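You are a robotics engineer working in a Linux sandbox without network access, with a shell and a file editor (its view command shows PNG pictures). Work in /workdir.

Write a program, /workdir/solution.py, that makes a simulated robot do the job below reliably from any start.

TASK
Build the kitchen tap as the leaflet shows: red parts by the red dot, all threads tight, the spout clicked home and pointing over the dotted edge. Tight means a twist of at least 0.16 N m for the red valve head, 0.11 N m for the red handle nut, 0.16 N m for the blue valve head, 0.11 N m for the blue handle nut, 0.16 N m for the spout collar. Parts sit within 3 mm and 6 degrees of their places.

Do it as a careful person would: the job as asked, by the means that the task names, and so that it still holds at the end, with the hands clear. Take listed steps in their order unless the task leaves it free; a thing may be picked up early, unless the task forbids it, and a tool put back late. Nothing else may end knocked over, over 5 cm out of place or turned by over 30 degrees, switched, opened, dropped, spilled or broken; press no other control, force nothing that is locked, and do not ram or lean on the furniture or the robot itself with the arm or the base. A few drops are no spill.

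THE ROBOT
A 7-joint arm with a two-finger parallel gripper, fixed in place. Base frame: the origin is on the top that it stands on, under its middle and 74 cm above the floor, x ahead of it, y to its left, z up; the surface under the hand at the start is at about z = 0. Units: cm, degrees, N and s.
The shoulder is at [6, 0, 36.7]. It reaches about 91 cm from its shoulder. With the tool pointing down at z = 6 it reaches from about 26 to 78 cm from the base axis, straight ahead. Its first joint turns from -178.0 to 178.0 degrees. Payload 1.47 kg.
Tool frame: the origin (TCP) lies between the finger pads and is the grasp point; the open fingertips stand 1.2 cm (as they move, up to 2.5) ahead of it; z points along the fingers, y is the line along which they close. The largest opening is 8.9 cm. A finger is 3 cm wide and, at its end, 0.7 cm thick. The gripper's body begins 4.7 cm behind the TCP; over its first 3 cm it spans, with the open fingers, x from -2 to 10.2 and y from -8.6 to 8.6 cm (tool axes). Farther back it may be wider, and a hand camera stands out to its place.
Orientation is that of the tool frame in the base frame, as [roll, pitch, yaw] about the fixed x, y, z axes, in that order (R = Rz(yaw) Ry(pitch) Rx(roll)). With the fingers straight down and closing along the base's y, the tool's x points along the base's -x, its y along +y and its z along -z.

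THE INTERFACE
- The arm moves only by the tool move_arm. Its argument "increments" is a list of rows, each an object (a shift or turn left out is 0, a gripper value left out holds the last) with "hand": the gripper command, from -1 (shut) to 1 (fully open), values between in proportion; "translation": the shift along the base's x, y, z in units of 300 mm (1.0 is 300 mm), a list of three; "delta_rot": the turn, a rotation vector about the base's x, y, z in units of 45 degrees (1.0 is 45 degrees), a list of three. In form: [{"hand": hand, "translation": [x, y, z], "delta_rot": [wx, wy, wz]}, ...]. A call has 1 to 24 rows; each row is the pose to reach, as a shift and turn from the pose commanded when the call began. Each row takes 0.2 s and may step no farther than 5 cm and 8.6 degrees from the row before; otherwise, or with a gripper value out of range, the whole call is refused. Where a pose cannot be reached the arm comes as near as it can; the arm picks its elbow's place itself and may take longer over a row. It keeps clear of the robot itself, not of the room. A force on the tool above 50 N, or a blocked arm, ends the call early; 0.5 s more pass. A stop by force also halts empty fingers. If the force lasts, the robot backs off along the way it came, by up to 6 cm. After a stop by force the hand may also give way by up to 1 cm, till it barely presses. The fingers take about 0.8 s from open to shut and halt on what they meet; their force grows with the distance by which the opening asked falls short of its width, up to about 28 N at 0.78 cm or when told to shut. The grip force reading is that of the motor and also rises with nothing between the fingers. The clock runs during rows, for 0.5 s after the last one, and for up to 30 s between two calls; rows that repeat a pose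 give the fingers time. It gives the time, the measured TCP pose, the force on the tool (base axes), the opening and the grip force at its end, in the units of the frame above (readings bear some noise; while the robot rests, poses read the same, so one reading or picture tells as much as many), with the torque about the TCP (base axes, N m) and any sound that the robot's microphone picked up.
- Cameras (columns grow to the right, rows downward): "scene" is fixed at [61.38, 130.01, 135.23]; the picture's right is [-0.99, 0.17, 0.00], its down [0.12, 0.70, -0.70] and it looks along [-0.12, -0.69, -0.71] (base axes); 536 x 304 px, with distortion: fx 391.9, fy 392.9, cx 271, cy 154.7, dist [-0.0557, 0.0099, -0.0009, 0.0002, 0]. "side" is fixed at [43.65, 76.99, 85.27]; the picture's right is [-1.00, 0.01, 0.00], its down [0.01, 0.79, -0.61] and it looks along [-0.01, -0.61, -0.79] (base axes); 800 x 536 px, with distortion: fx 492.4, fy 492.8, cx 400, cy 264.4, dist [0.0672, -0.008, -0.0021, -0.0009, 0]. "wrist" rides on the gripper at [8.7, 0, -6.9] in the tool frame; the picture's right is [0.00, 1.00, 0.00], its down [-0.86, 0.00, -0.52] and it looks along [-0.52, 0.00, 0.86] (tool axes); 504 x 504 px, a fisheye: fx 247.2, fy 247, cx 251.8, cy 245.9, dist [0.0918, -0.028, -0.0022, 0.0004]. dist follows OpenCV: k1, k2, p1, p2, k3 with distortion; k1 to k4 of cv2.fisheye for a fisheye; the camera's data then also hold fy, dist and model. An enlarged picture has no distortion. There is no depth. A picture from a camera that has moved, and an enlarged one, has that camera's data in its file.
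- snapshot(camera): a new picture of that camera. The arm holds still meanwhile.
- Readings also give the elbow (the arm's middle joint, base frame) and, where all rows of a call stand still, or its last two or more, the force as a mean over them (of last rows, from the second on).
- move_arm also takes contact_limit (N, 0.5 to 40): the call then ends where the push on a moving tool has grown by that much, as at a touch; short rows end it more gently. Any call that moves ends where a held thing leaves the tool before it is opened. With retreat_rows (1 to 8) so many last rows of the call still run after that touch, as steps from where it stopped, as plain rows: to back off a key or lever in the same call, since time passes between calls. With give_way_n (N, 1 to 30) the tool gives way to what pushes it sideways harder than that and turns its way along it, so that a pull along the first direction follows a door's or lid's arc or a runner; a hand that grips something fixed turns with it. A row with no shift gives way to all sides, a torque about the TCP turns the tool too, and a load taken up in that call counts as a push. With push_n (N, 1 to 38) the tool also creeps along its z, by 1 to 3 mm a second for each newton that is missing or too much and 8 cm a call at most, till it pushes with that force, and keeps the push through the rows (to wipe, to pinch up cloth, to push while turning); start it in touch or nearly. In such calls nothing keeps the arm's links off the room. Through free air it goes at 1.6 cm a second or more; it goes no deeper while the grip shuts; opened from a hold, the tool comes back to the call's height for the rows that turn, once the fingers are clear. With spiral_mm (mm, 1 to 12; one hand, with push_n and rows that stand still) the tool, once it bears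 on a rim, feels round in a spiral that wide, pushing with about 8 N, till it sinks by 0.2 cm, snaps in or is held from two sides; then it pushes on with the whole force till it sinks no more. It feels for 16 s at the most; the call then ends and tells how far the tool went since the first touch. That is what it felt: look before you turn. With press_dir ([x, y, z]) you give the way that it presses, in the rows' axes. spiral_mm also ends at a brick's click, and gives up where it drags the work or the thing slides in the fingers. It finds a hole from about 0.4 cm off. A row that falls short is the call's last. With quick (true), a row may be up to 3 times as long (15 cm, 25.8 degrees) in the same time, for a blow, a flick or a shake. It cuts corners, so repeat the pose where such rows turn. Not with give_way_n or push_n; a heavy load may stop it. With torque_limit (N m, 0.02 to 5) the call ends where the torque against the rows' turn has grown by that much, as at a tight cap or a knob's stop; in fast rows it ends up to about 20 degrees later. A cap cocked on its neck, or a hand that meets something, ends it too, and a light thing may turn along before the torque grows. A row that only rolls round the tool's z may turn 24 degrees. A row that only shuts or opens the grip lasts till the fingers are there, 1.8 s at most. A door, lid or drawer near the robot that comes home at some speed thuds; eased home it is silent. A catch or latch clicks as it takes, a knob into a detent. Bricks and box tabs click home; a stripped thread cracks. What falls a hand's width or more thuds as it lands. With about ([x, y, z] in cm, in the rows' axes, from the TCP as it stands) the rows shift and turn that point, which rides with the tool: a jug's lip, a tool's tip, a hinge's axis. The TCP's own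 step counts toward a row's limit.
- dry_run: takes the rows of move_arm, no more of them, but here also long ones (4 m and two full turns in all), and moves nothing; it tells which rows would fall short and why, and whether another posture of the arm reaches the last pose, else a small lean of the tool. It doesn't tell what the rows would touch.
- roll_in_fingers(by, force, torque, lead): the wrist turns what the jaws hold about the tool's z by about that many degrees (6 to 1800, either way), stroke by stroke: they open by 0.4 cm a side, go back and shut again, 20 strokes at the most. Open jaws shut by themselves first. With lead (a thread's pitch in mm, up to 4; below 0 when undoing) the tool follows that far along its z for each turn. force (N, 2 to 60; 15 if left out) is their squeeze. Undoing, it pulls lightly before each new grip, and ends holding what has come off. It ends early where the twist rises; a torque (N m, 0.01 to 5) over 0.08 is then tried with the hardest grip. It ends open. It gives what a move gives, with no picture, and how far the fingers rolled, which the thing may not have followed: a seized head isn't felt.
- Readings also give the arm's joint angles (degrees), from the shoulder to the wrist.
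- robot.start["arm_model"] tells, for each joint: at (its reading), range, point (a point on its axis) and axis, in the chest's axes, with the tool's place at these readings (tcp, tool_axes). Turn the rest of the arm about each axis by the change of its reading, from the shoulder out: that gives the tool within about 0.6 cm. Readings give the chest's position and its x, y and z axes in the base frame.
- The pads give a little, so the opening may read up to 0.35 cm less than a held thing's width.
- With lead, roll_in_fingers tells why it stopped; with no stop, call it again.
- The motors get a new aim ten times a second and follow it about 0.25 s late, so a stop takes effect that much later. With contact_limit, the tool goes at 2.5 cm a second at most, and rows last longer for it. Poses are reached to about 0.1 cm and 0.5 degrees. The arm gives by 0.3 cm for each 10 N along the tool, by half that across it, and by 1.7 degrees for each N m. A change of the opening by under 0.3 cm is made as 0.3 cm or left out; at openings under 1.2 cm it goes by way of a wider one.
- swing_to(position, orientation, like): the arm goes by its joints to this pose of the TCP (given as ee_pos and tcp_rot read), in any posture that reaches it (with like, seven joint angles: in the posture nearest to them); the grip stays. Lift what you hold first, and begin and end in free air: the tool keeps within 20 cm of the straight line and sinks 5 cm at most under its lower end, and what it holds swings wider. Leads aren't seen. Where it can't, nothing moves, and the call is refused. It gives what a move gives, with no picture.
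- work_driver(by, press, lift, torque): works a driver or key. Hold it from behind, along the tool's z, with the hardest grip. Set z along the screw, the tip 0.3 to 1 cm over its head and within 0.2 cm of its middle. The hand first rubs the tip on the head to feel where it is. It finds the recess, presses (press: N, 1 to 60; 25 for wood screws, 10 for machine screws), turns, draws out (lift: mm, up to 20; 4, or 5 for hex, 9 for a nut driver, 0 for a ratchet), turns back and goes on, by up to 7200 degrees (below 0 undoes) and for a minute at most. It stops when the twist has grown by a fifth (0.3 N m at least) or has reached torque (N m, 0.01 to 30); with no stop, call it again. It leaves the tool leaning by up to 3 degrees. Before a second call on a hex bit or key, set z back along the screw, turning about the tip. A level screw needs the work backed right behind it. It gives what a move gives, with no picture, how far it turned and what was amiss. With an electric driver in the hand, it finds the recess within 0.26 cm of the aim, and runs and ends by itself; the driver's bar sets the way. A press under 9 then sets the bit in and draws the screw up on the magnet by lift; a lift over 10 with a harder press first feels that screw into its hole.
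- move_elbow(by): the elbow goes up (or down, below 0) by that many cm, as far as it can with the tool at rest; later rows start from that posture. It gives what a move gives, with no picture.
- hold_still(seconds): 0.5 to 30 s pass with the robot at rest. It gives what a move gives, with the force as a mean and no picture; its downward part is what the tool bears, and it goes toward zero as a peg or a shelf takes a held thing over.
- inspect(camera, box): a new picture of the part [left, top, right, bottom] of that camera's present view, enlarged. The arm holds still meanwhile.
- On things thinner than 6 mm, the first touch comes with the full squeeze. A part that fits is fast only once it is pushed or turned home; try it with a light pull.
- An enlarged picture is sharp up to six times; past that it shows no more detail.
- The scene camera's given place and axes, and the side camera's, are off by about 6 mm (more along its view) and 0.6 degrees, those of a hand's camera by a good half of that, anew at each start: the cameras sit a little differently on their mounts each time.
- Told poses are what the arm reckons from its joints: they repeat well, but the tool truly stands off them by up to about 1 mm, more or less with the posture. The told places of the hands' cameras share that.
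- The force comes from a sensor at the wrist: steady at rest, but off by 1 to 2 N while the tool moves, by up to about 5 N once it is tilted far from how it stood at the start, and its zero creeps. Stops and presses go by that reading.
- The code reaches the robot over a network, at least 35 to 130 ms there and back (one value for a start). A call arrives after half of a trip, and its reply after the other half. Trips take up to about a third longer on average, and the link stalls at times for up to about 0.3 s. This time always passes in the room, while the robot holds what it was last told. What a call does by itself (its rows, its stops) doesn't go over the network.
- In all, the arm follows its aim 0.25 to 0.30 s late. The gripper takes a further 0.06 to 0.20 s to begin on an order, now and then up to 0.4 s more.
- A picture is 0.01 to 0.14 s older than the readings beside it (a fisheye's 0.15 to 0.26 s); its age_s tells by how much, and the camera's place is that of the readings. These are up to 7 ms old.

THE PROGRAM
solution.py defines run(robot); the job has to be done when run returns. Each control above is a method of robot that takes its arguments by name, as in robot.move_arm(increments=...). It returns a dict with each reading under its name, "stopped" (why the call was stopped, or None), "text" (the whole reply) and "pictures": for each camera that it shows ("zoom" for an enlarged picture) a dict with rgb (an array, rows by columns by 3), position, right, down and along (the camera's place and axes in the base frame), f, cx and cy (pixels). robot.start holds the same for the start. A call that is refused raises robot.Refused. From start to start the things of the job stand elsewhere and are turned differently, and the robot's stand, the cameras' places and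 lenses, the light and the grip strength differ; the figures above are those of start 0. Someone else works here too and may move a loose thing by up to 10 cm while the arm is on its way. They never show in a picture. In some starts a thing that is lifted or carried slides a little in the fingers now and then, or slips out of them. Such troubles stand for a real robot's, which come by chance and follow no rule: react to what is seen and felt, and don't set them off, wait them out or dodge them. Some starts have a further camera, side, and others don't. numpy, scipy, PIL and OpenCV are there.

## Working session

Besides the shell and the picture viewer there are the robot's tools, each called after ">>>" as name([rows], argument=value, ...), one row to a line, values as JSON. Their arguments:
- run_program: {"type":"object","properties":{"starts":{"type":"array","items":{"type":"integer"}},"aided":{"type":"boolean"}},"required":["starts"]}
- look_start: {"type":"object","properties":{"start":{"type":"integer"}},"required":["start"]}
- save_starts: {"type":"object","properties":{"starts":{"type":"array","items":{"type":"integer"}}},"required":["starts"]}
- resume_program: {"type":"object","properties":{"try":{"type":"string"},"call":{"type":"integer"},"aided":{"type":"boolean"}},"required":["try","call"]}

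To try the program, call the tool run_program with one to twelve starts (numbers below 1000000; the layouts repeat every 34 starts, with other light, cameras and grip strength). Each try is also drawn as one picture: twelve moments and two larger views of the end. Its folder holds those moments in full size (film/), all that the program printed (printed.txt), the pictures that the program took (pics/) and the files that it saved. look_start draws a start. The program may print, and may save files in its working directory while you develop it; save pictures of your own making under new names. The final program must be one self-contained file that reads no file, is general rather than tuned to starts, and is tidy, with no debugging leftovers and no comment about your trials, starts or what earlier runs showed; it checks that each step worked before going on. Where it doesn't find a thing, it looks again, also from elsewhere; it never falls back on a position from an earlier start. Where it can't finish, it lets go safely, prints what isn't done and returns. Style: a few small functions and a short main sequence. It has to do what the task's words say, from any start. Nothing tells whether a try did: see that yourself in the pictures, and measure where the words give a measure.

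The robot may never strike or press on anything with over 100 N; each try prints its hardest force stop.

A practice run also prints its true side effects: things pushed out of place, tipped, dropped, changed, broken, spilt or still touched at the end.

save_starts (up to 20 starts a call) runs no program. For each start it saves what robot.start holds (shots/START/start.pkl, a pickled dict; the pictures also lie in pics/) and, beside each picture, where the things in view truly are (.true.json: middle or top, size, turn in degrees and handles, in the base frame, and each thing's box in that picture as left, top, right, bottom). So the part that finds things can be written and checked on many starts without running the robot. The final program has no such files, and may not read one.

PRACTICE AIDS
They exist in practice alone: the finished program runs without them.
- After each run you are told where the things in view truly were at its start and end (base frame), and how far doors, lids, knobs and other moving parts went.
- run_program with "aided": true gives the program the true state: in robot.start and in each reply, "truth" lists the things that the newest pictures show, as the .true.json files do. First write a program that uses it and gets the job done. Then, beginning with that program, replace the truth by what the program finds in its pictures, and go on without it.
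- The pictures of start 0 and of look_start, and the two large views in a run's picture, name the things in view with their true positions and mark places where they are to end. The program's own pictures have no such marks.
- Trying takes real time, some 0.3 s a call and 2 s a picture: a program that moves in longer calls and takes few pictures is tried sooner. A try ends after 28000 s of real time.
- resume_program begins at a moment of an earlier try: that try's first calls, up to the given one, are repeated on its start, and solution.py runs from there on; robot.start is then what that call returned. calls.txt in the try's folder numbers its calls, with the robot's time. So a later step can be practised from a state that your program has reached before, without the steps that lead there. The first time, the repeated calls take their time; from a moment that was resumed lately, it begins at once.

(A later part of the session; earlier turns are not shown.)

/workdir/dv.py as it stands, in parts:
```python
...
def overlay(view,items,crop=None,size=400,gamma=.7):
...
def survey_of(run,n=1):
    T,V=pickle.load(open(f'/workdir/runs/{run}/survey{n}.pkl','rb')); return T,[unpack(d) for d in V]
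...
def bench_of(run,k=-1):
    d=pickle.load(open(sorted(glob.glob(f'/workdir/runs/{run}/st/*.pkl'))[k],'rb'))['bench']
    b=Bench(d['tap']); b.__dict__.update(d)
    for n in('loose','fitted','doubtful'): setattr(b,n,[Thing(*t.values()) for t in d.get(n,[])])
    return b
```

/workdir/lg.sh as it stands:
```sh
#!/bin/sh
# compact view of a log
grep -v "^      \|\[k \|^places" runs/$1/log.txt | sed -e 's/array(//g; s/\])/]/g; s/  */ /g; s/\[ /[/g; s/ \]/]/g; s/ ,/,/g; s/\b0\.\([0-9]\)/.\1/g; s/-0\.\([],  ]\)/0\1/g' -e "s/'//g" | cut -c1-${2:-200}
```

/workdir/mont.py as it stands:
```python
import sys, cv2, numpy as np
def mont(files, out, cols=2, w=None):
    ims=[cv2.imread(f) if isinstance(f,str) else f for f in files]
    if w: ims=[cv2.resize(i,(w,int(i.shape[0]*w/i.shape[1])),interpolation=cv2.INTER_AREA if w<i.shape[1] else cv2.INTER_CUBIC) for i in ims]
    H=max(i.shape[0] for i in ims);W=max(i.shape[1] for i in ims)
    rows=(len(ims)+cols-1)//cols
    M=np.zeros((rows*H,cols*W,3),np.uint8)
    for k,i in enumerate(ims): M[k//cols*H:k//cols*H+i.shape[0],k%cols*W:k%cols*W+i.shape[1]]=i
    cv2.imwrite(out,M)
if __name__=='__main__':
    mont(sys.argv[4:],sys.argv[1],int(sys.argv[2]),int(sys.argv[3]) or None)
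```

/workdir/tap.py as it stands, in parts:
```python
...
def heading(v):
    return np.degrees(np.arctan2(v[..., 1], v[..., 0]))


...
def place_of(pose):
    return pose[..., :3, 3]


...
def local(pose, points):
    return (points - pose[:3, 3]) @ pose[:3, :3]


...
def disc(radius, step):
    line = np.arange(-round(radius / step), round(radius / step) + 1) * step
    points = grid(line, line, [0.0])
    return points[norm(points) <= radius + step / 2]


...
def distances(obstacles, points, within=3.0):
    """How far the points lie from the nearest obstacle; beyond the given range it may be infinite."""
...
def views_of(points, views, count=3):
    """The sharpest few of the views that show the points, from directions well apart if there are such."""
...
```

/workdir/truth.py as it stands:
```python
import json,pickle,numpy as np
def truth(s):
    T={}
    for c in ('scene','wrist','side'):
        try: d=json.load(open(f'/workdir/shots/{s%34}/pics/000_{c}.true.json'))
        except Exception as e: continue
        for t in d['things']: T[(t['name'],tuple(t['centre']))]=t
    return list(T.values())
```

```bash
cd /workdir; cat dv.py; cat s62.py; ls runs/036_start238 runs/036_start238/k | head -60
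```

```text
"dev helpers"
import sys,glob,re,pickle,time; sys.path.insert(0,'/workdir')
from tap import *
from mont import mont
from truth import truth
np.set_printoptions(precision=2,suppress=True,linewidth=190)
KIND={'chrome rosette':'rosette','fibre gasket':'gasket','valve plunger':'plunger','chrome shroud':'shroud','cross handle':'handle','red valve head':'red head','blue valve head':'blue head','red handle nut':'red nut','blue handle nut':'blue nut','spout collar':'collar'}
def dataset(s): return pickle.load(open(glob.glob(f'/workdir/runs/00[68]_start{s}/views.pkl')[0],'rb'))
STARTS=[0,1,2,4,5,7,10,11,13,14,16,18,23,25,27,31]
def mk(v,mount=np.eye(4),z=1.0):
    A=np.array([v['right'],v['down'],v['along']]).T; d=A@[(252-v['cx'])/v['f'],(252-v['cy'])/v['f'],1]
    hand=()
    if 'R' in v:
        P=shift(v['p']); P[:3,:3]=v['R']; b=hand_balls(8.9); b=b[b[:,2]>-7]; hand=np.column_stack([carry(P,b[:,:3]),b[:,3]])
    return View(v,(z-v['position'][2])/d[2],mount,hand)
def overlay(view,items,crop=None,size=400,gamma=.7):
    im=(255*(view.rgb[...,::-1]/255.)**gamma).astype(np.uint8); o=np.zeros(2); k=size/im.shape[1]
    if crop is not None:
        c=view.project(np.array(crop[0],float)); h=crop[1]/local(view.pose,np.array(crop[0],float))[2]*view.f; k=size/(2*h); o=c-h
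    im=cv2.warpAffine(im,np.array([[k,0,-o[0]*k],[0,k,-o[1]*k]]),(size,size),flags=cv2.INTER_CUBIC)
    for sh,pose in items:
        sh=SHAPES[sh] if isinstance(sh,str) else sh
        p,_,w=sh.outline(local(pose,view.eye))
        for u in (view.project(carry(pose,p[::2]))-o)*k:
            if abs(u).max()<3000: cv2.circle(im,(int(u[0]*16),int(u[1]*16)),10,(0,255,0),-1,cv2.LINE_AA,4)
    return im
def tpose(t): return shift(t['centre'])@turn(Z,t['yaw'])@turn(Y,t['tilt'])
def mount(s):
    x=np.load(f'/workdir/cal{s}.npy'); return shift(x[:3])@turn(np.degrees(x[3:6]))
def parfit(make,x0,views,spans,free=None):
    "make(x)->(shape,pose); fits x by edges"
    x=np.array(x0,float); logs=[v.logs() for v in views]
    from scipy.spatial import cKDTree
    for span in spans:
        sh,pose=make(x); J=[];r=[];W=[]
        alt=[make(x+0.02*np.eye(len(x))[k]) for k in range(len(x))]
        for v,L in zip(views,logs):
            p,a,w,o,c=edges_in(v,sh,pose,span)
            if len(p)==0: continue
            cols=[]
            for s2,p2 in alt:
                q=carry(p2,s2.outline(local(p2,v.eye))[0]); d,i=cKDTree(q).query(p)
                cols.append(np.clip(((q[i]-p)*a).sum(1)/0.02,-2,2)*(d<.15))
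            J.append(np.array(cols).T); r.append(o); W.append(w*c)
        J=np.vstack(J);r=np.hstack(r);W=np.hstack(W); st=np.zeros(len(x))
        for _ in range(5):
            T=J.T*W/(1+((r-J@st)/(span/3))**2); st=np.linalg.solve(T@J+.02*np.eye(len(x)),T@r)
        x+=st
    return x
def loadpic(f,M=np.eye(4),z=3):
    import json
    j=json.load(open(f[:-4]+'.json')); j['rgb']=cv2.imread(f)[...,::-1].copy(); j['position']=np.array(j['position']); return mk(j,M,z)
def devarm(robot,M):
    if 'wrist' not in (robot.start.get('pictures') or {}):
        r=robot.hold_still(seconds=.5); r['pictures']=robot.snapshot(camera='wrist')['pictures']; robot.start=r
    a=Arm(robot); a.mount=M; return a
_log=None
def say(*x):
    global _log
    if _log is None: _log=open('log.txt','w')
    print(*x,file=_log,flush=True)
def extra(r): return ' '.join(l for l in r['text'].split('\n') if not re.match(r'(clock|ee_pos|tcp_rot|force|torque|opening|grasp_force|joint|elbow|chest|mean|stopped in)',l))[:300]
def shapefit(make,x0,groups,spans):
    "groups: [(pose,views)], all poses fitted along with the shape's figures"
    from scipy.spatial import cKDTree
    x=np.array(x0,float); poses=[g[0] for g in groups]; n=len(x)
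    for span in spans:
        sh=make(x); alt=[make(x+0.01*np.eye(n)[k]) for k in range(n)]; J=[];r=[];W=[]
        for gi,(_,views) in enumerate(groups):
            pose=poses[gi]
            for v in views:
                p,a,w,o,c=edges_in(v,sh,pose,span)
                if len(p)==0: continue
                B=np.zeros((len(p),n+6*len(groups)))
                for k,s2 in enumerate(alt):
                    q=carry(pose,s2.outline(local(pose,v.eye))[0]); d,i=cKDTree(q).query(p); B[:,k]=np.clip(((q[i]-p)*a).sum(1)/0.01,-2,2)*(d<.04)
                B[:,n+6*gi:n+6*gi+6]=np.hstack([a,np.radians(np.cross(p-place_of(pose),a))*10])
                J.append(B); r.append(o); W.append(w*c)
        J=np.vstack(J);r=np.hstack(r);W=np.hstack(W); st=np.zeros(J.shape[1])
        for _ in range(5):
            T=J.T*W/(1+((r-J@st)/(span/3))**2); st=np.linalg.solve(T@J+.02*np.eye(len(st)),T@r)
        x+=st[:n]; poses=[shift(st[n+6*g:n+6*g+3])@turned(P,10*st[n+6*g+3:n+6*g+6]) for g,P in enumerate(poses)]
    return x,poses
def profile_view(v,P,h,rmax=2,k=130,gamma=.55,shape=None):
    ax=axis_of(P); e=unit(np.cross(ax,v.eye-place_of(P))); foot=place_of(P)-ax*h/2
    hs=np.arange(-.5,h+.5,1/k); rs=np.arange(-rmax,rmax,1/k)
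    im=cv2.remap(v.rgb,np.float32(v.project(foot+hs[None,:,None]*ax+rs[:,None,None]*e)),None,1); im=(255*(im[...,::-1]/255.)**gamma).astype(np.uint8).copy()
    for a in np.arange(0,h+.5,.5): cv2.putText(im,f'{a:g}',(int((a+.5)*k)-5,24),0,.4,(0,255,255)); cv2.line(im,(int((a+.5)*k),0),(int((a+.5)*k),10),(0,255,255))
    if shape is not None:
        for s in(-1,1): cv2.polylines(im,[np.int32([((p[1]+h/2+.5)*k,(s*p[0]+rmax)*k) for p in shape.profile])],False,(0,255,0))
    return im
def unpack(d):
    v=View.__new__(View); v.pose,v.f,v.centre,v.pixel=d['pose'],d['f'],d['centre'],d['pixel']; v.rgb=cv2.imdecode(d['jpg'],1)
    v.clear=np.unpackbits(d['clear'])[:v.rgb.shape[0]*v.rgb.shape[1]].reshape(v.rgb.shape[:2]); v.told=v.pose; return v
def survey_of(run,n=1):
    T,V=pickle.load(open(f'/workdir/runs/{run}/survey{n}.pkl','rb')); return T,[unpack(d) for d in V]
def kept(run,n):
    d=pickle.load(open(f'/workdir/runs/{run}/k/{n:03d}.pkl','rb')); return Thing(d['name'],d['pose']),unpack(d['v'])
def bench_of(run,k=-1):
    d=pickle.load(open(sorted(glob.glob(f'/workdir/runs/{run}/st/*.pkl'))[k],'rb'))['bench']
    b=Bench(d['tap']); b.__dict__.update(d)
    for n in('loose','fitted','doubtful'): setattr(b,n,[Thing(*t.values()) for t in d.get(n,[])])
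    return b
from dv import *
def why(b,t):
    print(t.name,place_of(t.pose),axis_of(t.pose),polar(t.pose)[:2], 'floor',b.floor_heights(place_of(t.pose)[None]))
    print([(x.name,place_of(x.pose).round(1)) for x in b.loose if norm(place_of(x.pose-t.pose))<15])
    G=grasps(b,t); print('grasps',len(G))
    for h,l,c in G[:5]: print(l,c,polar(t.pose@h),place_of(h))
    P=sorted(plans_to_stand(b,t,G),key=lambda o:o[0]); print('plans',len(P))
    for c,p in P[:5]: print(round(c,2),polar(t.pose@p.hold),polar(p.goal@p.hold),tilt_of(p.goal))
    holds,leans,costs=holds_of(b,t); print('deep enough',np.isfinite(costs).sum())
    poses=t.pose@holds; e=effort(poses); ok=np.isfinite(costs+e); print('in reach',ok.sum(),np.isfinite(e).sum())
    w=t.kind.width
    for k in np.argsort(costs+e)[:12]:
        balls=hand_balls(w); g=gaps(b.obstacles(t),poses[k],balls); g2=gaps(b.obstacles(),poses[k],hand_balls(w+PLAY))
        print(leans[k],costs[k].round(2),e[k].round(2),polar(poses[k]),place_of(holds[k]),g.min().round(2),balls[g.argmin()],g2.min().round(2),hand_balls(w+PLAY)[g2.argmin()])
    print([local(x,place_of(t.pose)) for x in b.boards])
if __name__=='__main__':
    run='034_start113'; b=bench_of(run,8)
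    for n in range(105,80,-1):
        t,v=kept(run,n)
        if t.name=='collar' and 25<tilt_of(t.pose)<33: break
    b.loose=[x for x in b.loose if x.name not in('collar','red nut')]+[t]
    why(b,t)
    run='034_start102'; b=bench_of(run)
    n=len(glob.glob(f'runs/{run}/k/*.pkl')); T={}
    for k in range(n-16,n):
        t,v=kept(run,k); print(k,t.name,local(b.tap,place_of(t.pose)),axis_of(inverse(b.tap)@t.pose))
runs/036_start238:
cal.pkl
calls.txt
film
film.png
k
log.txt
pics
printed.txt
solution.py
st
survey1.pkl
survey2.pkl
survey3.pkl
survey4.pkl
survey5.pkl
survey6.pkl
survey7.pkl

runs/036_start238/k:
000.jpg
000.pkl
001.jpg
001.pkl
002.jpg
002.pkl
003.jpg
003.pkl
004.jpg
004.pkl
005.jpg
005.pkl
006.jpg
006.pkl
007.jpg
007.pkl
008.jpg
008.pkl
009.jpg
009.pkl
010.jpg
010.pkl
011.jpg
011.pkl
012.jpg
012.pkl
013.jpg
013.pkl
014.jpg
014.pkl
015.jpg
015.pkl
016.jpg
016.pkl
017.jpg
017.pkl
018.jpg
018.pkl
019.jpg
019.pkl
```

```bash
cd /workdir; cat > s70.py <<'E'
from dv import *
import os
for run,pos in (('036_start238',(52.1,-11.7,3.6)),('036_start248',(43.0,33.3,2.1)),('036_start252',(16.6,-11.8,.8)),('036_start251',(58.7,19.4,.2)),('036_start243',(44.5,-18.4,.8))):
    b=bench_of(run); p=np.array(pos)
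    print(run,'local',local(b.tap,p),'tap',place_of(b.tap),heading(b.tap[:3,0]),'fixture dist',[round(float(distances([f],p[None],20)[0]),1) for f in b.fixtures])
    n=len(glob.glob(f'runs/{run}/survey*.pkl')); ims=[]
    for k in range(max(1,n-2),n+1):
        T,V=survey_of(run,k)
        near=views_of(p+disc(2.5,2.5),V)
        print(k,len(near))
        ims+=[overlay(v,[],(p,7),260) for v in near[:2]]
    ims+=[np.zeros((260,260,3),np.uint8)]*(6-len(ims))
    cv2.imwrite(f't_{run[-3:]}.png',np.hstack(ims[:6]))
cv2.imwrite('t.png',np.vstack([cv2.imread(f't_{s}.png') for s in (238,248,252,251,243)]))
E
./py s70.py
```

```text
036_start238 local [  8.61 -12.9    3.6 ] tap [36.89 -8.66 -0.  ] 44.97697778604725 fixture dist [inf, inf, inf, inf, 20.4, inf, 14.1, 14.8, 11.5, 12.2, 1.0, 14.5, 0.0, 4.0, inf]
5 3
6 3
7 3
036_start248 local [  3.36 -10.79   2.1 ] tap [32.21 29.94  0.  ] 90.01323698083182 fixture dist [inf, inf, inf, inf, 15.1, 16.0, 10.1, 11.3, 11.0, 12.1, 2.3, 18.6, 2.3, 8.5, inf]
7 3
8 3
9 3
036_start252 local [-11.69  12.13   0.8 ] tap [ 33.44 -12.11  -0.  ] 44.99232247080977 fixture dist [7.1, 5.0, 12.8, inf, 11.6, 12.9, 15.8, 16.9, inf, inf, inf, 42.1, inf, inf, inf]
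5 3
6 3
7 3
036_start251 local [15.14  4.55  0.2 ] tap [51.22  5.47 -0.  ] 45.05094547489836 fixture dist [inf, inf, inf, inf, inf, inf, 15.0, 16.2, 7.5, 9.4, 15.2, 34.7, 17.9, 25.9, inf]
1 3
2 3
3 3
036_start243 local [  3.54 -12.34   0.8 ] tap [ 33.3  -12.12   0.  ] 44.70742556482783 fixture dist [inf, inf, inf, inf, 16.6, 17.6, 12.0, 13.2, 12.6, 13.8, 2.6, 17.0, 2.6, 7.6, inf]
2 3
3 3
4 3
```

View /workdir/t.png

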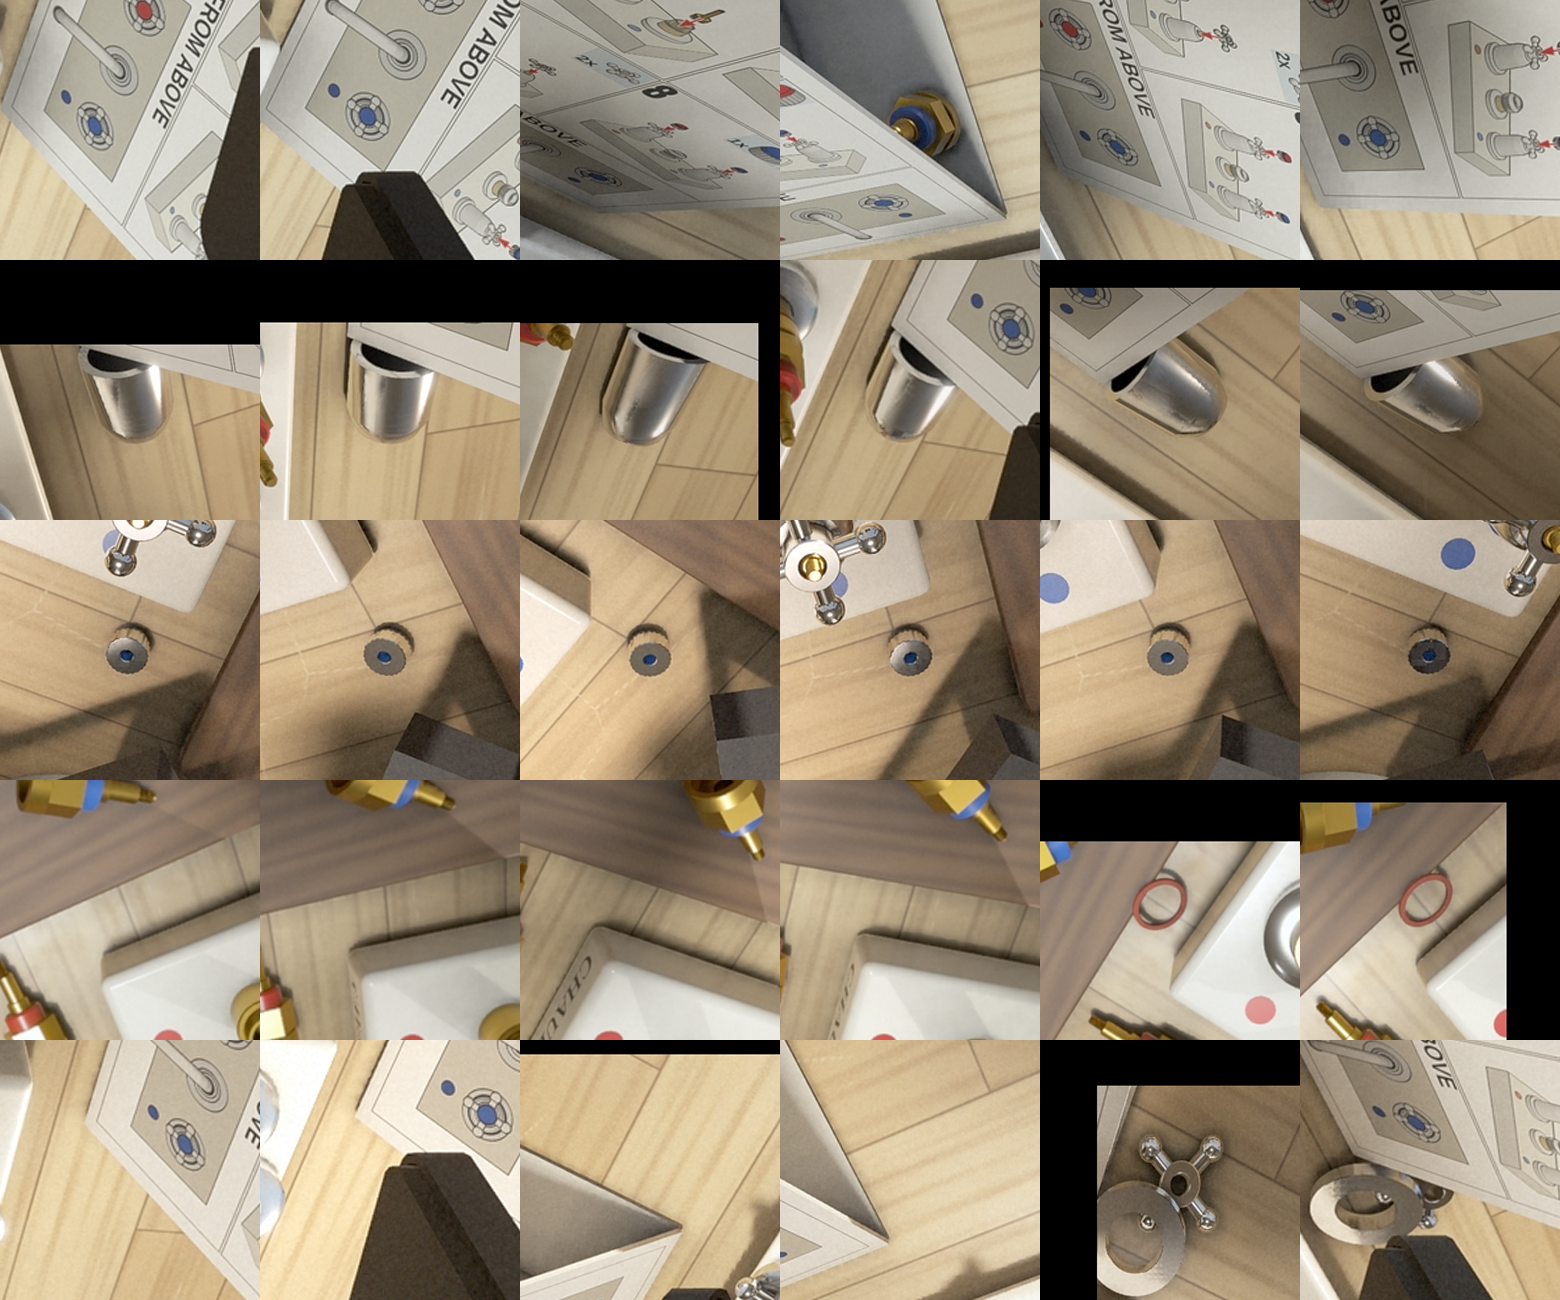

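```bash
cd /workdir; ./lg.sh 036_start247 170 | grep -n "DROP spout" ; ./lg.sh 036_start247 170 | sed -n '/DROP spout/,+22p'; echo; ./lg.sh 036_start251 170 | sed -n '/examined gasket \[15/,+30p' | head -50; ./lg.sh 036_start268 170 | sed -n '/DROP plunger/,+14p'; sed -n 90,175p src/p4*
```

```text
250:DROP spout [-24.86 -7.84 25.62]
DROP spout [-24.86 -7.84 25.62]
TROUBLE the arm did not get there [-85.2, -10.1, 25.6, 128.3, .5, 77.2, -14.9]
 swing from [-85.2 -10.1 25.6 128.3 .5 77.2 -14.9] to [-116.11 -22.9 0. 130.41 0. 72.49 25.] room 7.67 7.67
spout .18
spout .16
spout .45
 examined spout [-11.87 2.22 6.09] [(spout, .35, 82, .6)]
 examined spout [-11.7 2.07 5.54] [(spout, .38, 81, .41)]
 last look [27.03 -15.37 5.89] moved [0 -.01 .01] .51 .59 hold [0. 1.75 -3.88] tool [28.13 -43.68 6.94 16.96 -12.64 -49.5] False
 gripped 1.77 20.6 off [.02 0. -.03] F [-.5 .7 -1.2]
 set down [-.01 .12 -.15] at [33.61 10.32 2.09] 89.58
 examined spout [33.61 10.32 2.09] [(spout, .45, 89, .34)]
 last look [53.54 22.27 2.27] moved [-.02 .04 -.06] .43 .46 hold [0. 1.71 -.62] tool [53.13 25.11 3.98 4.63 -51.57 3.39] True
 gripped 1.77 20.7 off [-.09 -.07 .05] F [-.5 3.2 1.]
 spout in hand [-.12 .03 .08] .97
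 peck [0. 0.] height 5.86 off [.01 -.01] F [.1 -.2 4.9]
 swing from [23.2 -23.2 -33. 127.1 -12.7 72.9 11.] to [-22.67 -30.12 0. 135.69 0. 74.43 0.] room 16.14 16.14
 examined spout [0. 0. 19.35] [(spout, .29, 2, .71), (spout, .29, 2, 10.66)]
 last look [35.27 -19.18 18.93] moved [-.08 0 .02] .02 .04 hold [2.13 0 5.28] tool [34.26 -30.41 24.32 22.86 7.41 -70.21] True
 gripped 1.77 21.0 off [-.03 0. .1] F [-1.2 1.5 -.6]
 spout in hand [2.64 -.09 -1.81] .16
TROUBLE the spouts foot is not to be seen [-6.0, -16.0, -13.2, 134.4, 5.9, 80.1, 25.5]
 spout in hand [-3.66 .05 1.54] .12

 examined gasket [15.87 4.43 .73] [(gasket, .6, 29, .16), (gasket, .42, 27, .08), (shroud, .14, 99, 2.49), (collar, .08, 5, .69)]
 last look [59.27 19.81 .88] moved [-.01 0. 0] .65 .65 hold [-1.02 0 2.21] tool [56.67 20.29 3.31 -3.3 8.07 25.09] False
 met [.02 -.06 .6] [.24 -.18 .12] [.7 -.3 1.] [-.04, .11, -.02] stopped in row 15: the force on the tool changed by as much as was asked; the commanded pose now lies on t
TROUBLE the fingers met something on their way to the gasket [7.2, 51.3, 16.8, 91.9, -22.4, 48.8, -10.0]
 examined gasket [15.83 4.43 .88] [(gasket, .66, 29, .05), (gasket, .66, 29, .04)]
 bedded 29.01 [.03 .01 -.67] .66 .11
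 last look [59.25 19.81 .86] moved [-.01 .02 .02] .38 .37 hold [-1.02 0. 2.21] tool [56.66 20.29 3.29 -2.96 8.49 -155.19] False
 met [-.04 -.03 .67] [.37 -.12 -.56] [.7 .3 .7] [-.05, .13, -.01] stopped in row 15: the force on the tool changed by as much as was asked; the commanded pose now lies on
TROUBLE the fingers met something on their way to the gasket [32.4, 50.7, -13.1, 92.1, 9.8, 47.4, 150.3]
 examined gasket [15.82 4.45 .87] [(gasket, .68, 28, .04), (gasket, .45, 27, .14)]
 last look [59.24 19.77 .86] moved [0. 0 .01] .67 .67 hold [-.89 0 2.06] tool [56.6 20.27 3.09 -3.37 8.42 24.99] False
 met [.02 .03 .83] [.39 .05 -.06] [.3 .2 1.] [-.02, .1, -.02] stopped in row 14: the force on the tool changed by as much as was asked; the commanded pose now lies on the
TROUBLE the fingers met something on their way to the gasket [7.9, 51.2, 16.2, 91.9, -22.0, 49.0, -9.9]
 examined gasket [15.78 4.43 .86] [(gasket, .59, 28, .01), (gasket, .6, 28, .02), (shroud, .12, 89, 2.38)]
 bedded 28.7 [.02 0 -.67] .6 .13
 last look [59.23 19.79 .86] moved [-.01 .02 .02] .36 .35 hold [-.89 0. 2.06] tool [56.61 20.3 3.09 -3.83 8.41 -154.1] False
 met [-.05 -.01 .85] [.2 .12 .58] [1.3 0. .9] [-.04, .14, -.02] stopped in row 14: the force on the tool changed by as much as was asked; the commanded pose now lies on t
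TROUBLE the fingers met something on their way to the gasket [31.9, 50.4, -12.3, 92.5, 8.2, 46.7, 151.6]
 examined gasket [15.79 4.45 .86] [(gasket, .67, 28, .03), (gasket, .68, 28, .03), (collar, .13, 28, 1.51), (collar, .13, 30, 1.8)]
 dry [1.3, 37.2, 16.7, 104.1, -15.5, 41.1, 10.0] [57. 20. 3. -12. 31. 24.] row 9, 10, 11, 12, 13, 14 (row 9: the arm is stretched; short by .8 cm and 3.0 degrees; another
 dry [1.3, 37.2, 16.7, 104.1, -15.5, 41.1, 10.0] [57. 20. 3. -12. 31. 24.] row 18, 19, 20, 21, 22, 23 (row 18: the arm is stretched; short by 1.5 cm and .0 degrees; anoth
 dry [1.3, 37.2, 16.7, 104.1, -15.5, 41.1, 10.0] [57. 20. 3. -12. 31. -156.] row 22, 23 (row 22: the arm is stretched; short by .8 cm and 13.0 degrees; another posture of
 dry [1.3, 37.2, 16.7, 104.1, -15.5, 41.1, 10.0] [57. 20. 3. -12. 31. -156.] row 22, 23 (row 22: the arm is stretched; short by 1.5 cm and .0 degrees; another posture of 
 dry [19.8, 18.7, .7, 84.4, -.3, 76.9, .2] [57. 20. 3. -12. 31. 24.] row 7, 8, 9, 10, 11, 12 (row 7: the arm is stretched; short by 2.0 cm and 3.0 degrees; another postur
 dry [19.8, 18.7, .7, 84.4, -.3, 76.9, .2] [57. 20. 3. -12. 31. 24.] row 18, 19, 20, 21, 22, 23 (row 18: the arm is stretched; short by 1.3 cm and .0 degrees; another pos
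 dry [19.8, 18.7, .7, 84.4, -.3, 76.9, .2] [57. 20. 3. -12. 31. -156.] row 22, 23 (row 22: the arm is stretched; short by 2.2 cm and 13.0 degrees; another posture of the 
 dry [19.8, 18.7, .7, 84.4, -.3, 76.9, .2] [57. 20. 3. -12. 31. -156.] row 22, 23 (row 22: the arm is stretched; short by 1.4 cm and .0 degrees; another posture of the ar
TROUBLE no room
 in the way blue head False 5
 drag gasket [57.8 20.54 4.4 7.63 -9.26 19.46] [-1.41 1.41 0.] touch [-.01 -.01 -.31] [-1.1 -1.4 7.] .6
 dragged [-1.52 1.3 -.6] [1.1 -1.9 3.] None
 examined gasket [15.64 6.42 .87] [(gasket, .55, 1, 2.16), (gasket, .55, 1, 2.16), (shroud, .2, 96, 6.47), (shroud, .26, 92, 6.35)]
 bedded 1.07 [0 0 .01] .55 .56
TROUBLE no room
 in the way blue head False 6
 examined blue head [21.98 4.04 2.16] [(blue head, .53, 105, .24), (blue head, .39, 109, .41)]
 last look [63.83 23.89 2.35] moved [-.03 -.01 -.06] .5 .5 hold [-1.67 0. -.58] tool [62.63 22.55 4.11 26.75 -4.39 -101.41] False
 gripped 3.19 27.4 off [-.01 .03 .04] F [1.5 -.4 4.]
 in hand ([-.02, .05, .11], [0., 1., 0.], .59) ([-.2, .04, .27], [0., 0, 0.], .51) 
 set down [.08 .1 .14] at [23.92 6.93 4.91] 12.73
 swing from [160.7 -24. -119.8 89.8 -21.1 78.5 42.6] to [20.14 17.63 0. 85.92 0. 76.46 0.] room 24.46 33.08
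 examined gasket [15.25 4.43 .16] [(gasket, .6, 0, .04), (gasket, .6, 0, .04)]
 bedded .44 [0. 0. 0] .6 .59
TROUBLE no room
 in the way red head False 7
 examined red head [12.36 12.16 1.1] [(red head, .42, 97, .15), (red head, .41, 97, .14)]
 last look [51.24 22.76 1.26] moved [-.09 -.04 .02] .36 .51 hold [-2.18 .59 -1.16] tool [49.63 26.98 3.58 -23.14 20.87 18.77] False
 gripped 3.08 27.9 off [0 -.01 .05] F [1.2 .6 -.1]
 in hand ([0, .01, -.04], [0, 0., 0], .6) ([-.03, .01, 0], [0, 0., 0], .6) 
 set down [.13 .05 .06] at [29.85 9.98 4.71] 6.5
DROP plunger [-.3 -1.24 12.73]
TROUBLE the arm did not get there [44.7, 5.5, 2.6, 141.9, -.1, 32.6, -4.6]
 examined plunger [25.07 3.13 3.06] [(plunger, .69, 0, .08), (plunger, .69, 0, .08)]
 bedded .36 [0 0 -.01] .69 .69
 last look [29.08 55.13 3.13] moved [0 -.01 .01] .75 .74 hold [0 0. 3.28] tool [59.78 67.28 6.41 .14 .27 -7.29] True
 gripped .6 26.0 off [0. .03 -.04] F [.8 -.4 -.1]
 in hand ([-.04, -.03, .06], [0., 0, 0.], .45) ([-.27, -.03, .65], [0., 11., 0], .42) 
 peck [0. 0.] height 5.91 off [.05 .03] F [-.1 -1.3 7.5]
 felt plunger 5.91 off [.04 .01] open .0
== plunger 1 clock 473.4 real 846
 examined plunger [-4.64 -11.61 .54] [(plunger, .66, 101, .11), (plunger, .66, 101, .11)]
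 last look [43.82 25.45 .66] moved [.02 .02 .03] .69 .65 hold [-2.15 0. .75] tool [46.01 35.3 2.62 .32 -1.06 66.44] False
 gripped .6 26.1 off [.03 -.02 -.01] F [1. -.6 -.2]
 in hand ([-.03, .03, -.04], [0, 2., 0.], .24) ([-.45, 0., -.34], [0, 27., 0], .33) SLID
 set down [.04 -.02 .82] at [-20.78 -2.43 2.87] 89.99


def patches(values, frame, half, count):
    """Poses of the rectangles of this half size that stand out most from what lies before and beside them."""
    cells = grid(*[np.arange(-120, 121) * MAP_CELL] * 2, [0]).reshape(241, 241, 3).swapaxes(0, 1)
    best, spins = np.zeros((2, MAP_SIZE, MAP_SIZE), np.float32)
    for spin in range(-30, 31, 2):
        own = local(turn(Z, spin), cells)[..., :2]
        beyond = (abs(own) - half).max(-1)
        inner, outer = (beyond < 0) & (beyond > -2.5), (beyond > 0) & (beyond < 2.5) & (own[..., 1] > -half[1])
        score = cv2.filter2D(values, -1, np.float32(inner / inner.sum() - outer / outer.sum()))
        best, spins = np.maximum(best, score), np.where(score > best, spin, spins)
    return [frame @ shift(place) @ turn(Z, spins[cell_of(place)]) for place in peaks(best, 20, count, 0.2)]


def rise_of(name, tilt):
    """How far a part's middle lies over its lowest point."""
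    return max(r * np.sin(np.radians(tilt)) - z * np.cos(np.radians(tilt)) for r, z, *_ in SHAPES[name].profile)


def lowest_of(thing):
    return thing.pose[2, 3] - rise_of(thing.name, tilt_of(thing.pose))


def lies_on_tap(thing):
    return thing.name != "spout" and lowest_of(thing) > DECK - 0.7


def resting(name, floors, tilts):
    """The ways in which a part may stand, lean or lie over the origin, on floors of these heights."""
    poses = []
    for tilt in tilts:
        upright, flat = tilt % 180 == 0, rise_of(name, 0) < rise_of(name, 90)
        bearings = [0] if upright else range(0, 360, 45 if flat and tilt in KINDS[name].tilts else 15)
        spins = range(0, 90, 10 if upright else 23) if name == "handle" else [0]
        floor, bearing, spin = grid(list(floors), bearings, spins).T
        poses += [*shift(np.outer(floor + rise_of(name, tilt), Z)) @ turn(Z, bearing) @ turn(Y, tilt) @ turn(Z, spin)]
    return np.array(poses)


def refine(shape, pose, views, reach, swing):
    """The best pose within this reach and swing of the given one, and how well it fits."""
    spins = grid(*[np.linspace(-swing, swing, 5)] * 2, [0] if shape.round_about_z else [-swing / 2, 0, swing / 2])
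    offsets = grid(*[np.linspace(-reach, reach, 9)] * 3)
    found = search(shape, pose @ turn(spins), offsets[norm(offsets) <= reach * 1.1], views, 1)
    return fit(shape, found[0][0], views, (0.15, 0.08, 0.05))


def views_of(points, views, count=3):
    """The sharpest few of the views that show the points, from directions well apart if there are such."""
    showing = [view for view in views if view.shows(points).mean() > 0.85]
    for least in (9, 3):
        chosen = []
        for view in sorted(showing, key=lambda view: norm(view.eye - points[0]) / view.f):
            if all(angle_between(view.eye - points[0], other.eye - points[0]) > least for other in chosen):
                chosen.append(view)
        if len(chosen) > 1:
            break
    return chosen[:count]


def evidence(thing, by_chance=0.1):
    """A large outline is less likely than a small one to fit by chance, and flat parts seldom lie on their side."""
    size = norm(SHAPES[thing.name].walls[:, [2, 6]]).max()
    unusual = tilt_of(thing.pose) > 60 and thing.name != "spout" and rise_of(thing.name, 0) < rise_of(thing.name, 90)
    return (thing.score * (0.8 if unusual else 1) - by_chance) * np.sqrt(size)


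def overlaps(thing, obstacles):
    """Whether the middle of the thing lies in or close to an obstacle."""
    balls = thing.balls()
    return (distances(obstacles, balls[:, :3]) < 0.4 * balls[:, 3]).any()


def pierces(thing, obstacles):
    """Whether the outside of the thing reaches well into an obstacle."""
    cores = [box(pose, np.maximum(half - 0.3, 0), max(corner - 0.3, 0)) for pose, half, corner in obstacles]
    return (distances(cores, thing.hull()[:, :3]) == 0).any()


def spout_in(views, boards):
    """The spout, standing in its block on one of the boards."""
    stems = []
    for board, offset in itertools.product(boards, grid(*[np.arange(-12, 13, 3)] * 2, [-SHAPES["spout"].foot])):
        pose = board @ shift(offset)
        near = views_of(place_of(pose) + np.outer([-9, -4, 1, 6], Z), views, 4)
```

```bash
cd /workdir; ./lg.sh 036_start243 170 | sed -n '/== shroud -1/,+48p'; cat runs/036_start243/printed.txt | tail -30 | cut -c1-200; ./lg.sh 036_start268 170 | sed -n '/== plunger 1/,+26p'
```

```text
== shroud -1 clock 1424.0 real 1918
 swing from [61.6 -39.4 -55. 125.2 -31.7 81.6 16.2] to [-68.19 -12.81 0. 121.7 0. 71.11 0.] room 6.95 16.22
 examined shroud [-26.86 -10.03 2.81] [(shroud, .48, 0, .02), (shroud, .19, 10, .5), (handle, .09, 6, 2.84)]
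 bedded .16 [0. .01 0] .48 .48
 last look [21.31 -38.16 2.82] moved [.04 -.01 .03] .68 .71 hold [0. 0. 1.65] tool [41.12 -68.13 4.46 -.2 .08 -6.87] True
 gripped 4.05 24.9 off [0. -.07 .06] F [.6 -.2 .9]
 in hand ([.03, -.05, 0], [0, 0, 0], .71) ([.03, -.05, 0], [0, 0, 0], .71) 
 peck [0. 0.] height 5.85 off [.01 -.04] F [0. -.2 6.4]
 felt shroud 5.8 off [.06 .02] open 1.52
== shroud 1 clock 1516.4 real 2040
 examined shroud [-17.55 -10.41 2.84] [(shroud, .36, 0, .12), (shroud, .15, 27, 1.08), (handle, .08, 9, 2.69)]
 bedded .09 [0. 0. 0] .36 .35
 last look [28.23 -31.93 2.79] moved [.03 .01 .03] .66 .67 hold [0. 0. 1.65] tool [38.91 -55.15 4.44 -.24 -.01 -4.87] True
 gripped 4.08 25.0 off [0. -.02 -.01] F [.2 0. .7]
 in hand ([.05, -.06, .01], [0, 0, 0.], .71) ([-.14, -.03, .11], [-1., -1., 0], .56) 
 peck [0. 0.] height 5.8 off [.03 -.02] F [-.3 -.2 1.4]
 felt shroud 5.77 off [.05 0.] open 1.48
== handle -1 clock 1597.8 real 2150
 examined handle [-30.21 7.03 1.96] [(handle, .38, 2, .08), (handle, .43, 1, .05), (blue nut, .06, 174, .09), (red nut, .06, 174, .09)]
 bedded 1.5 [-.01 -.01 0.] .43 .41
 last look [6.84 -28.4 1.97] moved [-.06 0. -.04] .65 .63 hold [0 0 1.83] tool [28.42 -88.31 3.79 .17 .12 -91.99] True
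 gripped 4.48 25.0 off [.01 .02 -.01] F [-.1 -.6 1.2]
 in hand ([-.02, -.05, -.03], [0, 1., 0.], .56) ([-.07, -.05, .04], [0, 1., 0.], .55) 
 peck [0. 0.] height 11.54 off [0. -.01] F [-.9 1.1 7.3]
 felt handle 11.51 off [0. -.04] open 1.37
== handle 1 clock 1674.4 real 2252
 examined handle [-21.32 6.92 1.91] [(handle, .51, 2, .18), (handle, .49, 3, .18), (blue nut, .07, 170, .15), (red nut, .07, 170, .15)]
 bedded 2.14 [.01 .03 .03] .51 .53
 last look [13.29 -22.04 1.97] moved [.05 -.03 0] .5 .62 hold [0. 0 1.83] tool [23.22 -71.7 3.8 .09 .21 -18.66] True
 gripped 4.45 24.5 off [.02 -.06 -.06] F [-.1 -.5 1.1]
DROP handle [4.43 -1.15 17.2]
TROUBLE the arm did not get there [-56.5, -17.2, 41.0, 156.1, 18.9, 38.3, -20.2]
 swing from [-57.8 -24. 34.1 127.3 13.9 73. -18.5] to [-119.04 -13.66 0. 122.49 0. 71.17 25.] room 7.26 13.39
 examined handle [3.05 -2.73 6.37] [(handle, .42, 5, .25), (handle, .34, 177, .22), (blue nut, .18, 167, 5.48), (red nut, .18, 167, 5.48)]
TROUBLE no room
 in the way None False 1
 drag handle [34.59 -20.95 9.98 7.86 -9.06 .95] [2.59 -9.66 0.] touch [.04 0 -.3] [-2.5 .7 10.5] 2.0
 dragged [2.64 -9.71 -.51] [-.1 -.4 1.] None
 swing from [16. -19.7 -43.3 122.2 -13.7 72.7 -1.5] to [-32.15 -14.62 0. 123.37 0. 71.24 0.] room 6.55 6.55
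 examined handle [-1.73 -11.31 6.36] [(handle, .14, 69, 4.89), (handle, .14, 70, 4.82)]
 examined handle [.75 -6.93 6.36] [(handle, .08, 92, 4.92), (handle, .07, 92, 5.14)]
 examined handle [3.22 -2.56 6.36] []
 examined handle [-4.64 .85 6.66] []
 examined handle [2.79 -11.99 .75] [(handle, .34, 13, .33), (handle, .36, 13, .18), (blue nut, .13, 175, 2.22), (red nut, .13, 175, 2.22)]
 bedded 13.84 [-.07 .06 .07] .36 .3
 last look [43.73 -18.56 .78] moved [-.08 .04 -.07] .52 .52 hold [.5 .5 1.75] tool [42.09 -27.15 2.53 7.14 .65 -86.54] True
 met [.12 .06 1.22] [.19 .27 .13] [-.4 -.9 2.5] [.16, .01, .02] stopped in row 13: the force on the tool changed by as much as was asked; the commanded pose now lies on t
TROUBLE the fingers met something on their way to the handle [-13.7, 30.3, -11.7, 134.1, 39.7, 20.5, 52.0]
 examined handle [2.88 -11.91 .78] [(handle, .31, 2, .02), (handle, .31, 2, .02), (blue nut, .11, 169, .55), (red nut, .11, 169, .55)]
The rosette has slipped out over its socket
Trying again: the arm did not get there
The plunger has slipped out
Trying again: the arm did not get there
The handle has slipped out
Looking for the handle again
Trying again: the fingers met something on their way to the handle
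Trying again: the fingers met something on their way to the handle
Trying again: the fingers met something on their way to the handle
Trying again: the fingers met something on their way to the handle
Trying again: the fingers met something on their way to the handle
Trying again: the fingers met something on their way to the handle
Trying again: the fingers met something on their way to the handle
Trying again: the fingers met something on their way to the handle
Trying again: the fingers met something on their way to the handle
Trying again: the fingers met something on their way to the handle
Trying again: the fingers met something on their way to the handle
Trying again: the fingers met something on their way to the handle
Cannot finish: the handle could not be fitted. Not done: handle by the red dot, blue nut by the blue dot, red nut by the red dot, spout in the middle.
== plunger 1 clock 473.4 real 846
 examined plunger [-4.64 -11.61 .54] [(plunger, .66, 101, .11), (plunger, .66, 101, .11)]
 last look [43.82 25.45 .66] moved [.02 .02 .03] .69 .65 hold [-2.15 0. .75] tool [46.01 35.3 2.62 .32 -1.06 66.44] False
 gripped .6 26.1 off [.03 -.02 -.01] F [1. -.6 -.2]
 in hand ([-.03, .03, -.04], [0, 2., 0.], .24) ([-.45, 0., -.34], [0, 27., 0], .33) SLID
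 set down [.04 -.02 .82] at [-20.78 -2.43 2.87] 89.99
 swing from [-51. -33.8 50.7 126.1 26.1 77.9 33.8] to [17.91 -31. 0. 136.28 0. 74.72 0.] room 9.12 9.12
 examined plunger [-20.78 -2.43 2.87] [(plunger, .46, 101, 1.06), (plunger, .45, 101, 1.05)]
 last look [34.78 9.03 1.84] moved [.01 0 -.01] .7 .7 hold [-2.1 0. .77] tool [30.72 15.47 3.74 -.37 -.04 -60.88] False
 gripped .6 26.3 off [-.02 .01 .02] F [1. -.2 0.]
 in hand ([-.02, .02, .01], [0, 2., 0.], .19) ([-.61, .01, -.15], [0., 25., 0.], .27) SLID
 set down [0. .03 .79] at [4.53 4.2 6.15] 90.07
 swing from [27.2 -7.4 27.7 115.4 3.8 71. 7.7] to [57.54 -13.1 0. 121.97 0. 71.13 0.] room 21.62 21.62
 examined plunger [4.53 4.2 6.15] [(plunger, .45, 103, 1.02), (plunger, .41, 101, 1.09)]
 last look [28.36 34.93 5.32] moved [.02 0 .05] .48 .45 hold [-2.06 0. .77] tool [42.65 57.03 7.16 .53 .54 -11.43] False
 touched short by [0 .01 .14] [1.5 -.3 .5]
 gripped .6 26.0 off [.03 .02 .15] F [1.5 -.4 .2]
 in hand ([-.02, -.01, .01], [0., 1., 0], .2) ([-.28, .01, -.38], [0, 25., 0], .23) 
 set down [.06 .09 -.1] at [26.86 9.64 1.95] 90.08
 examined plunger [26.86 9.64 1.95] [(plunger, .58, 101, .25), (plunger, .58, 101, .25)]
 last look [22.37 57.03 1.85] moved [0. .01 .01] .66 .67 hold [-2.12 0. .76] tool [59.63 75.08 3.76 .26 -.1 -105.31] False
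 gripped .6 26.0 off [0. -.01 -.02] F [1.1 -.4 .5]
 in hand ([0., -.01, .03], [0., 0, 0.], .36) ([0., -.01, .69], [0, 19., 0], .46) SLID
 short None out of reach, approached as far as the arm can: row 4 (row 4: the arm is stretched; short by .5 cm and 6.0 degrees)
 short None out of reach, approached as far as the arm can: row 1 (row 1: the arm is stretched; short by .4 cm and 5.0 degrees)
 short None out of reach, approached as far as the arm can: row 1 (row 1: the arm is stretched; short by .5 cm and 5.0 degrees)
 set down [-.14 -.32 -.35] at [26.45 -2.17 1.71] 99.99
```

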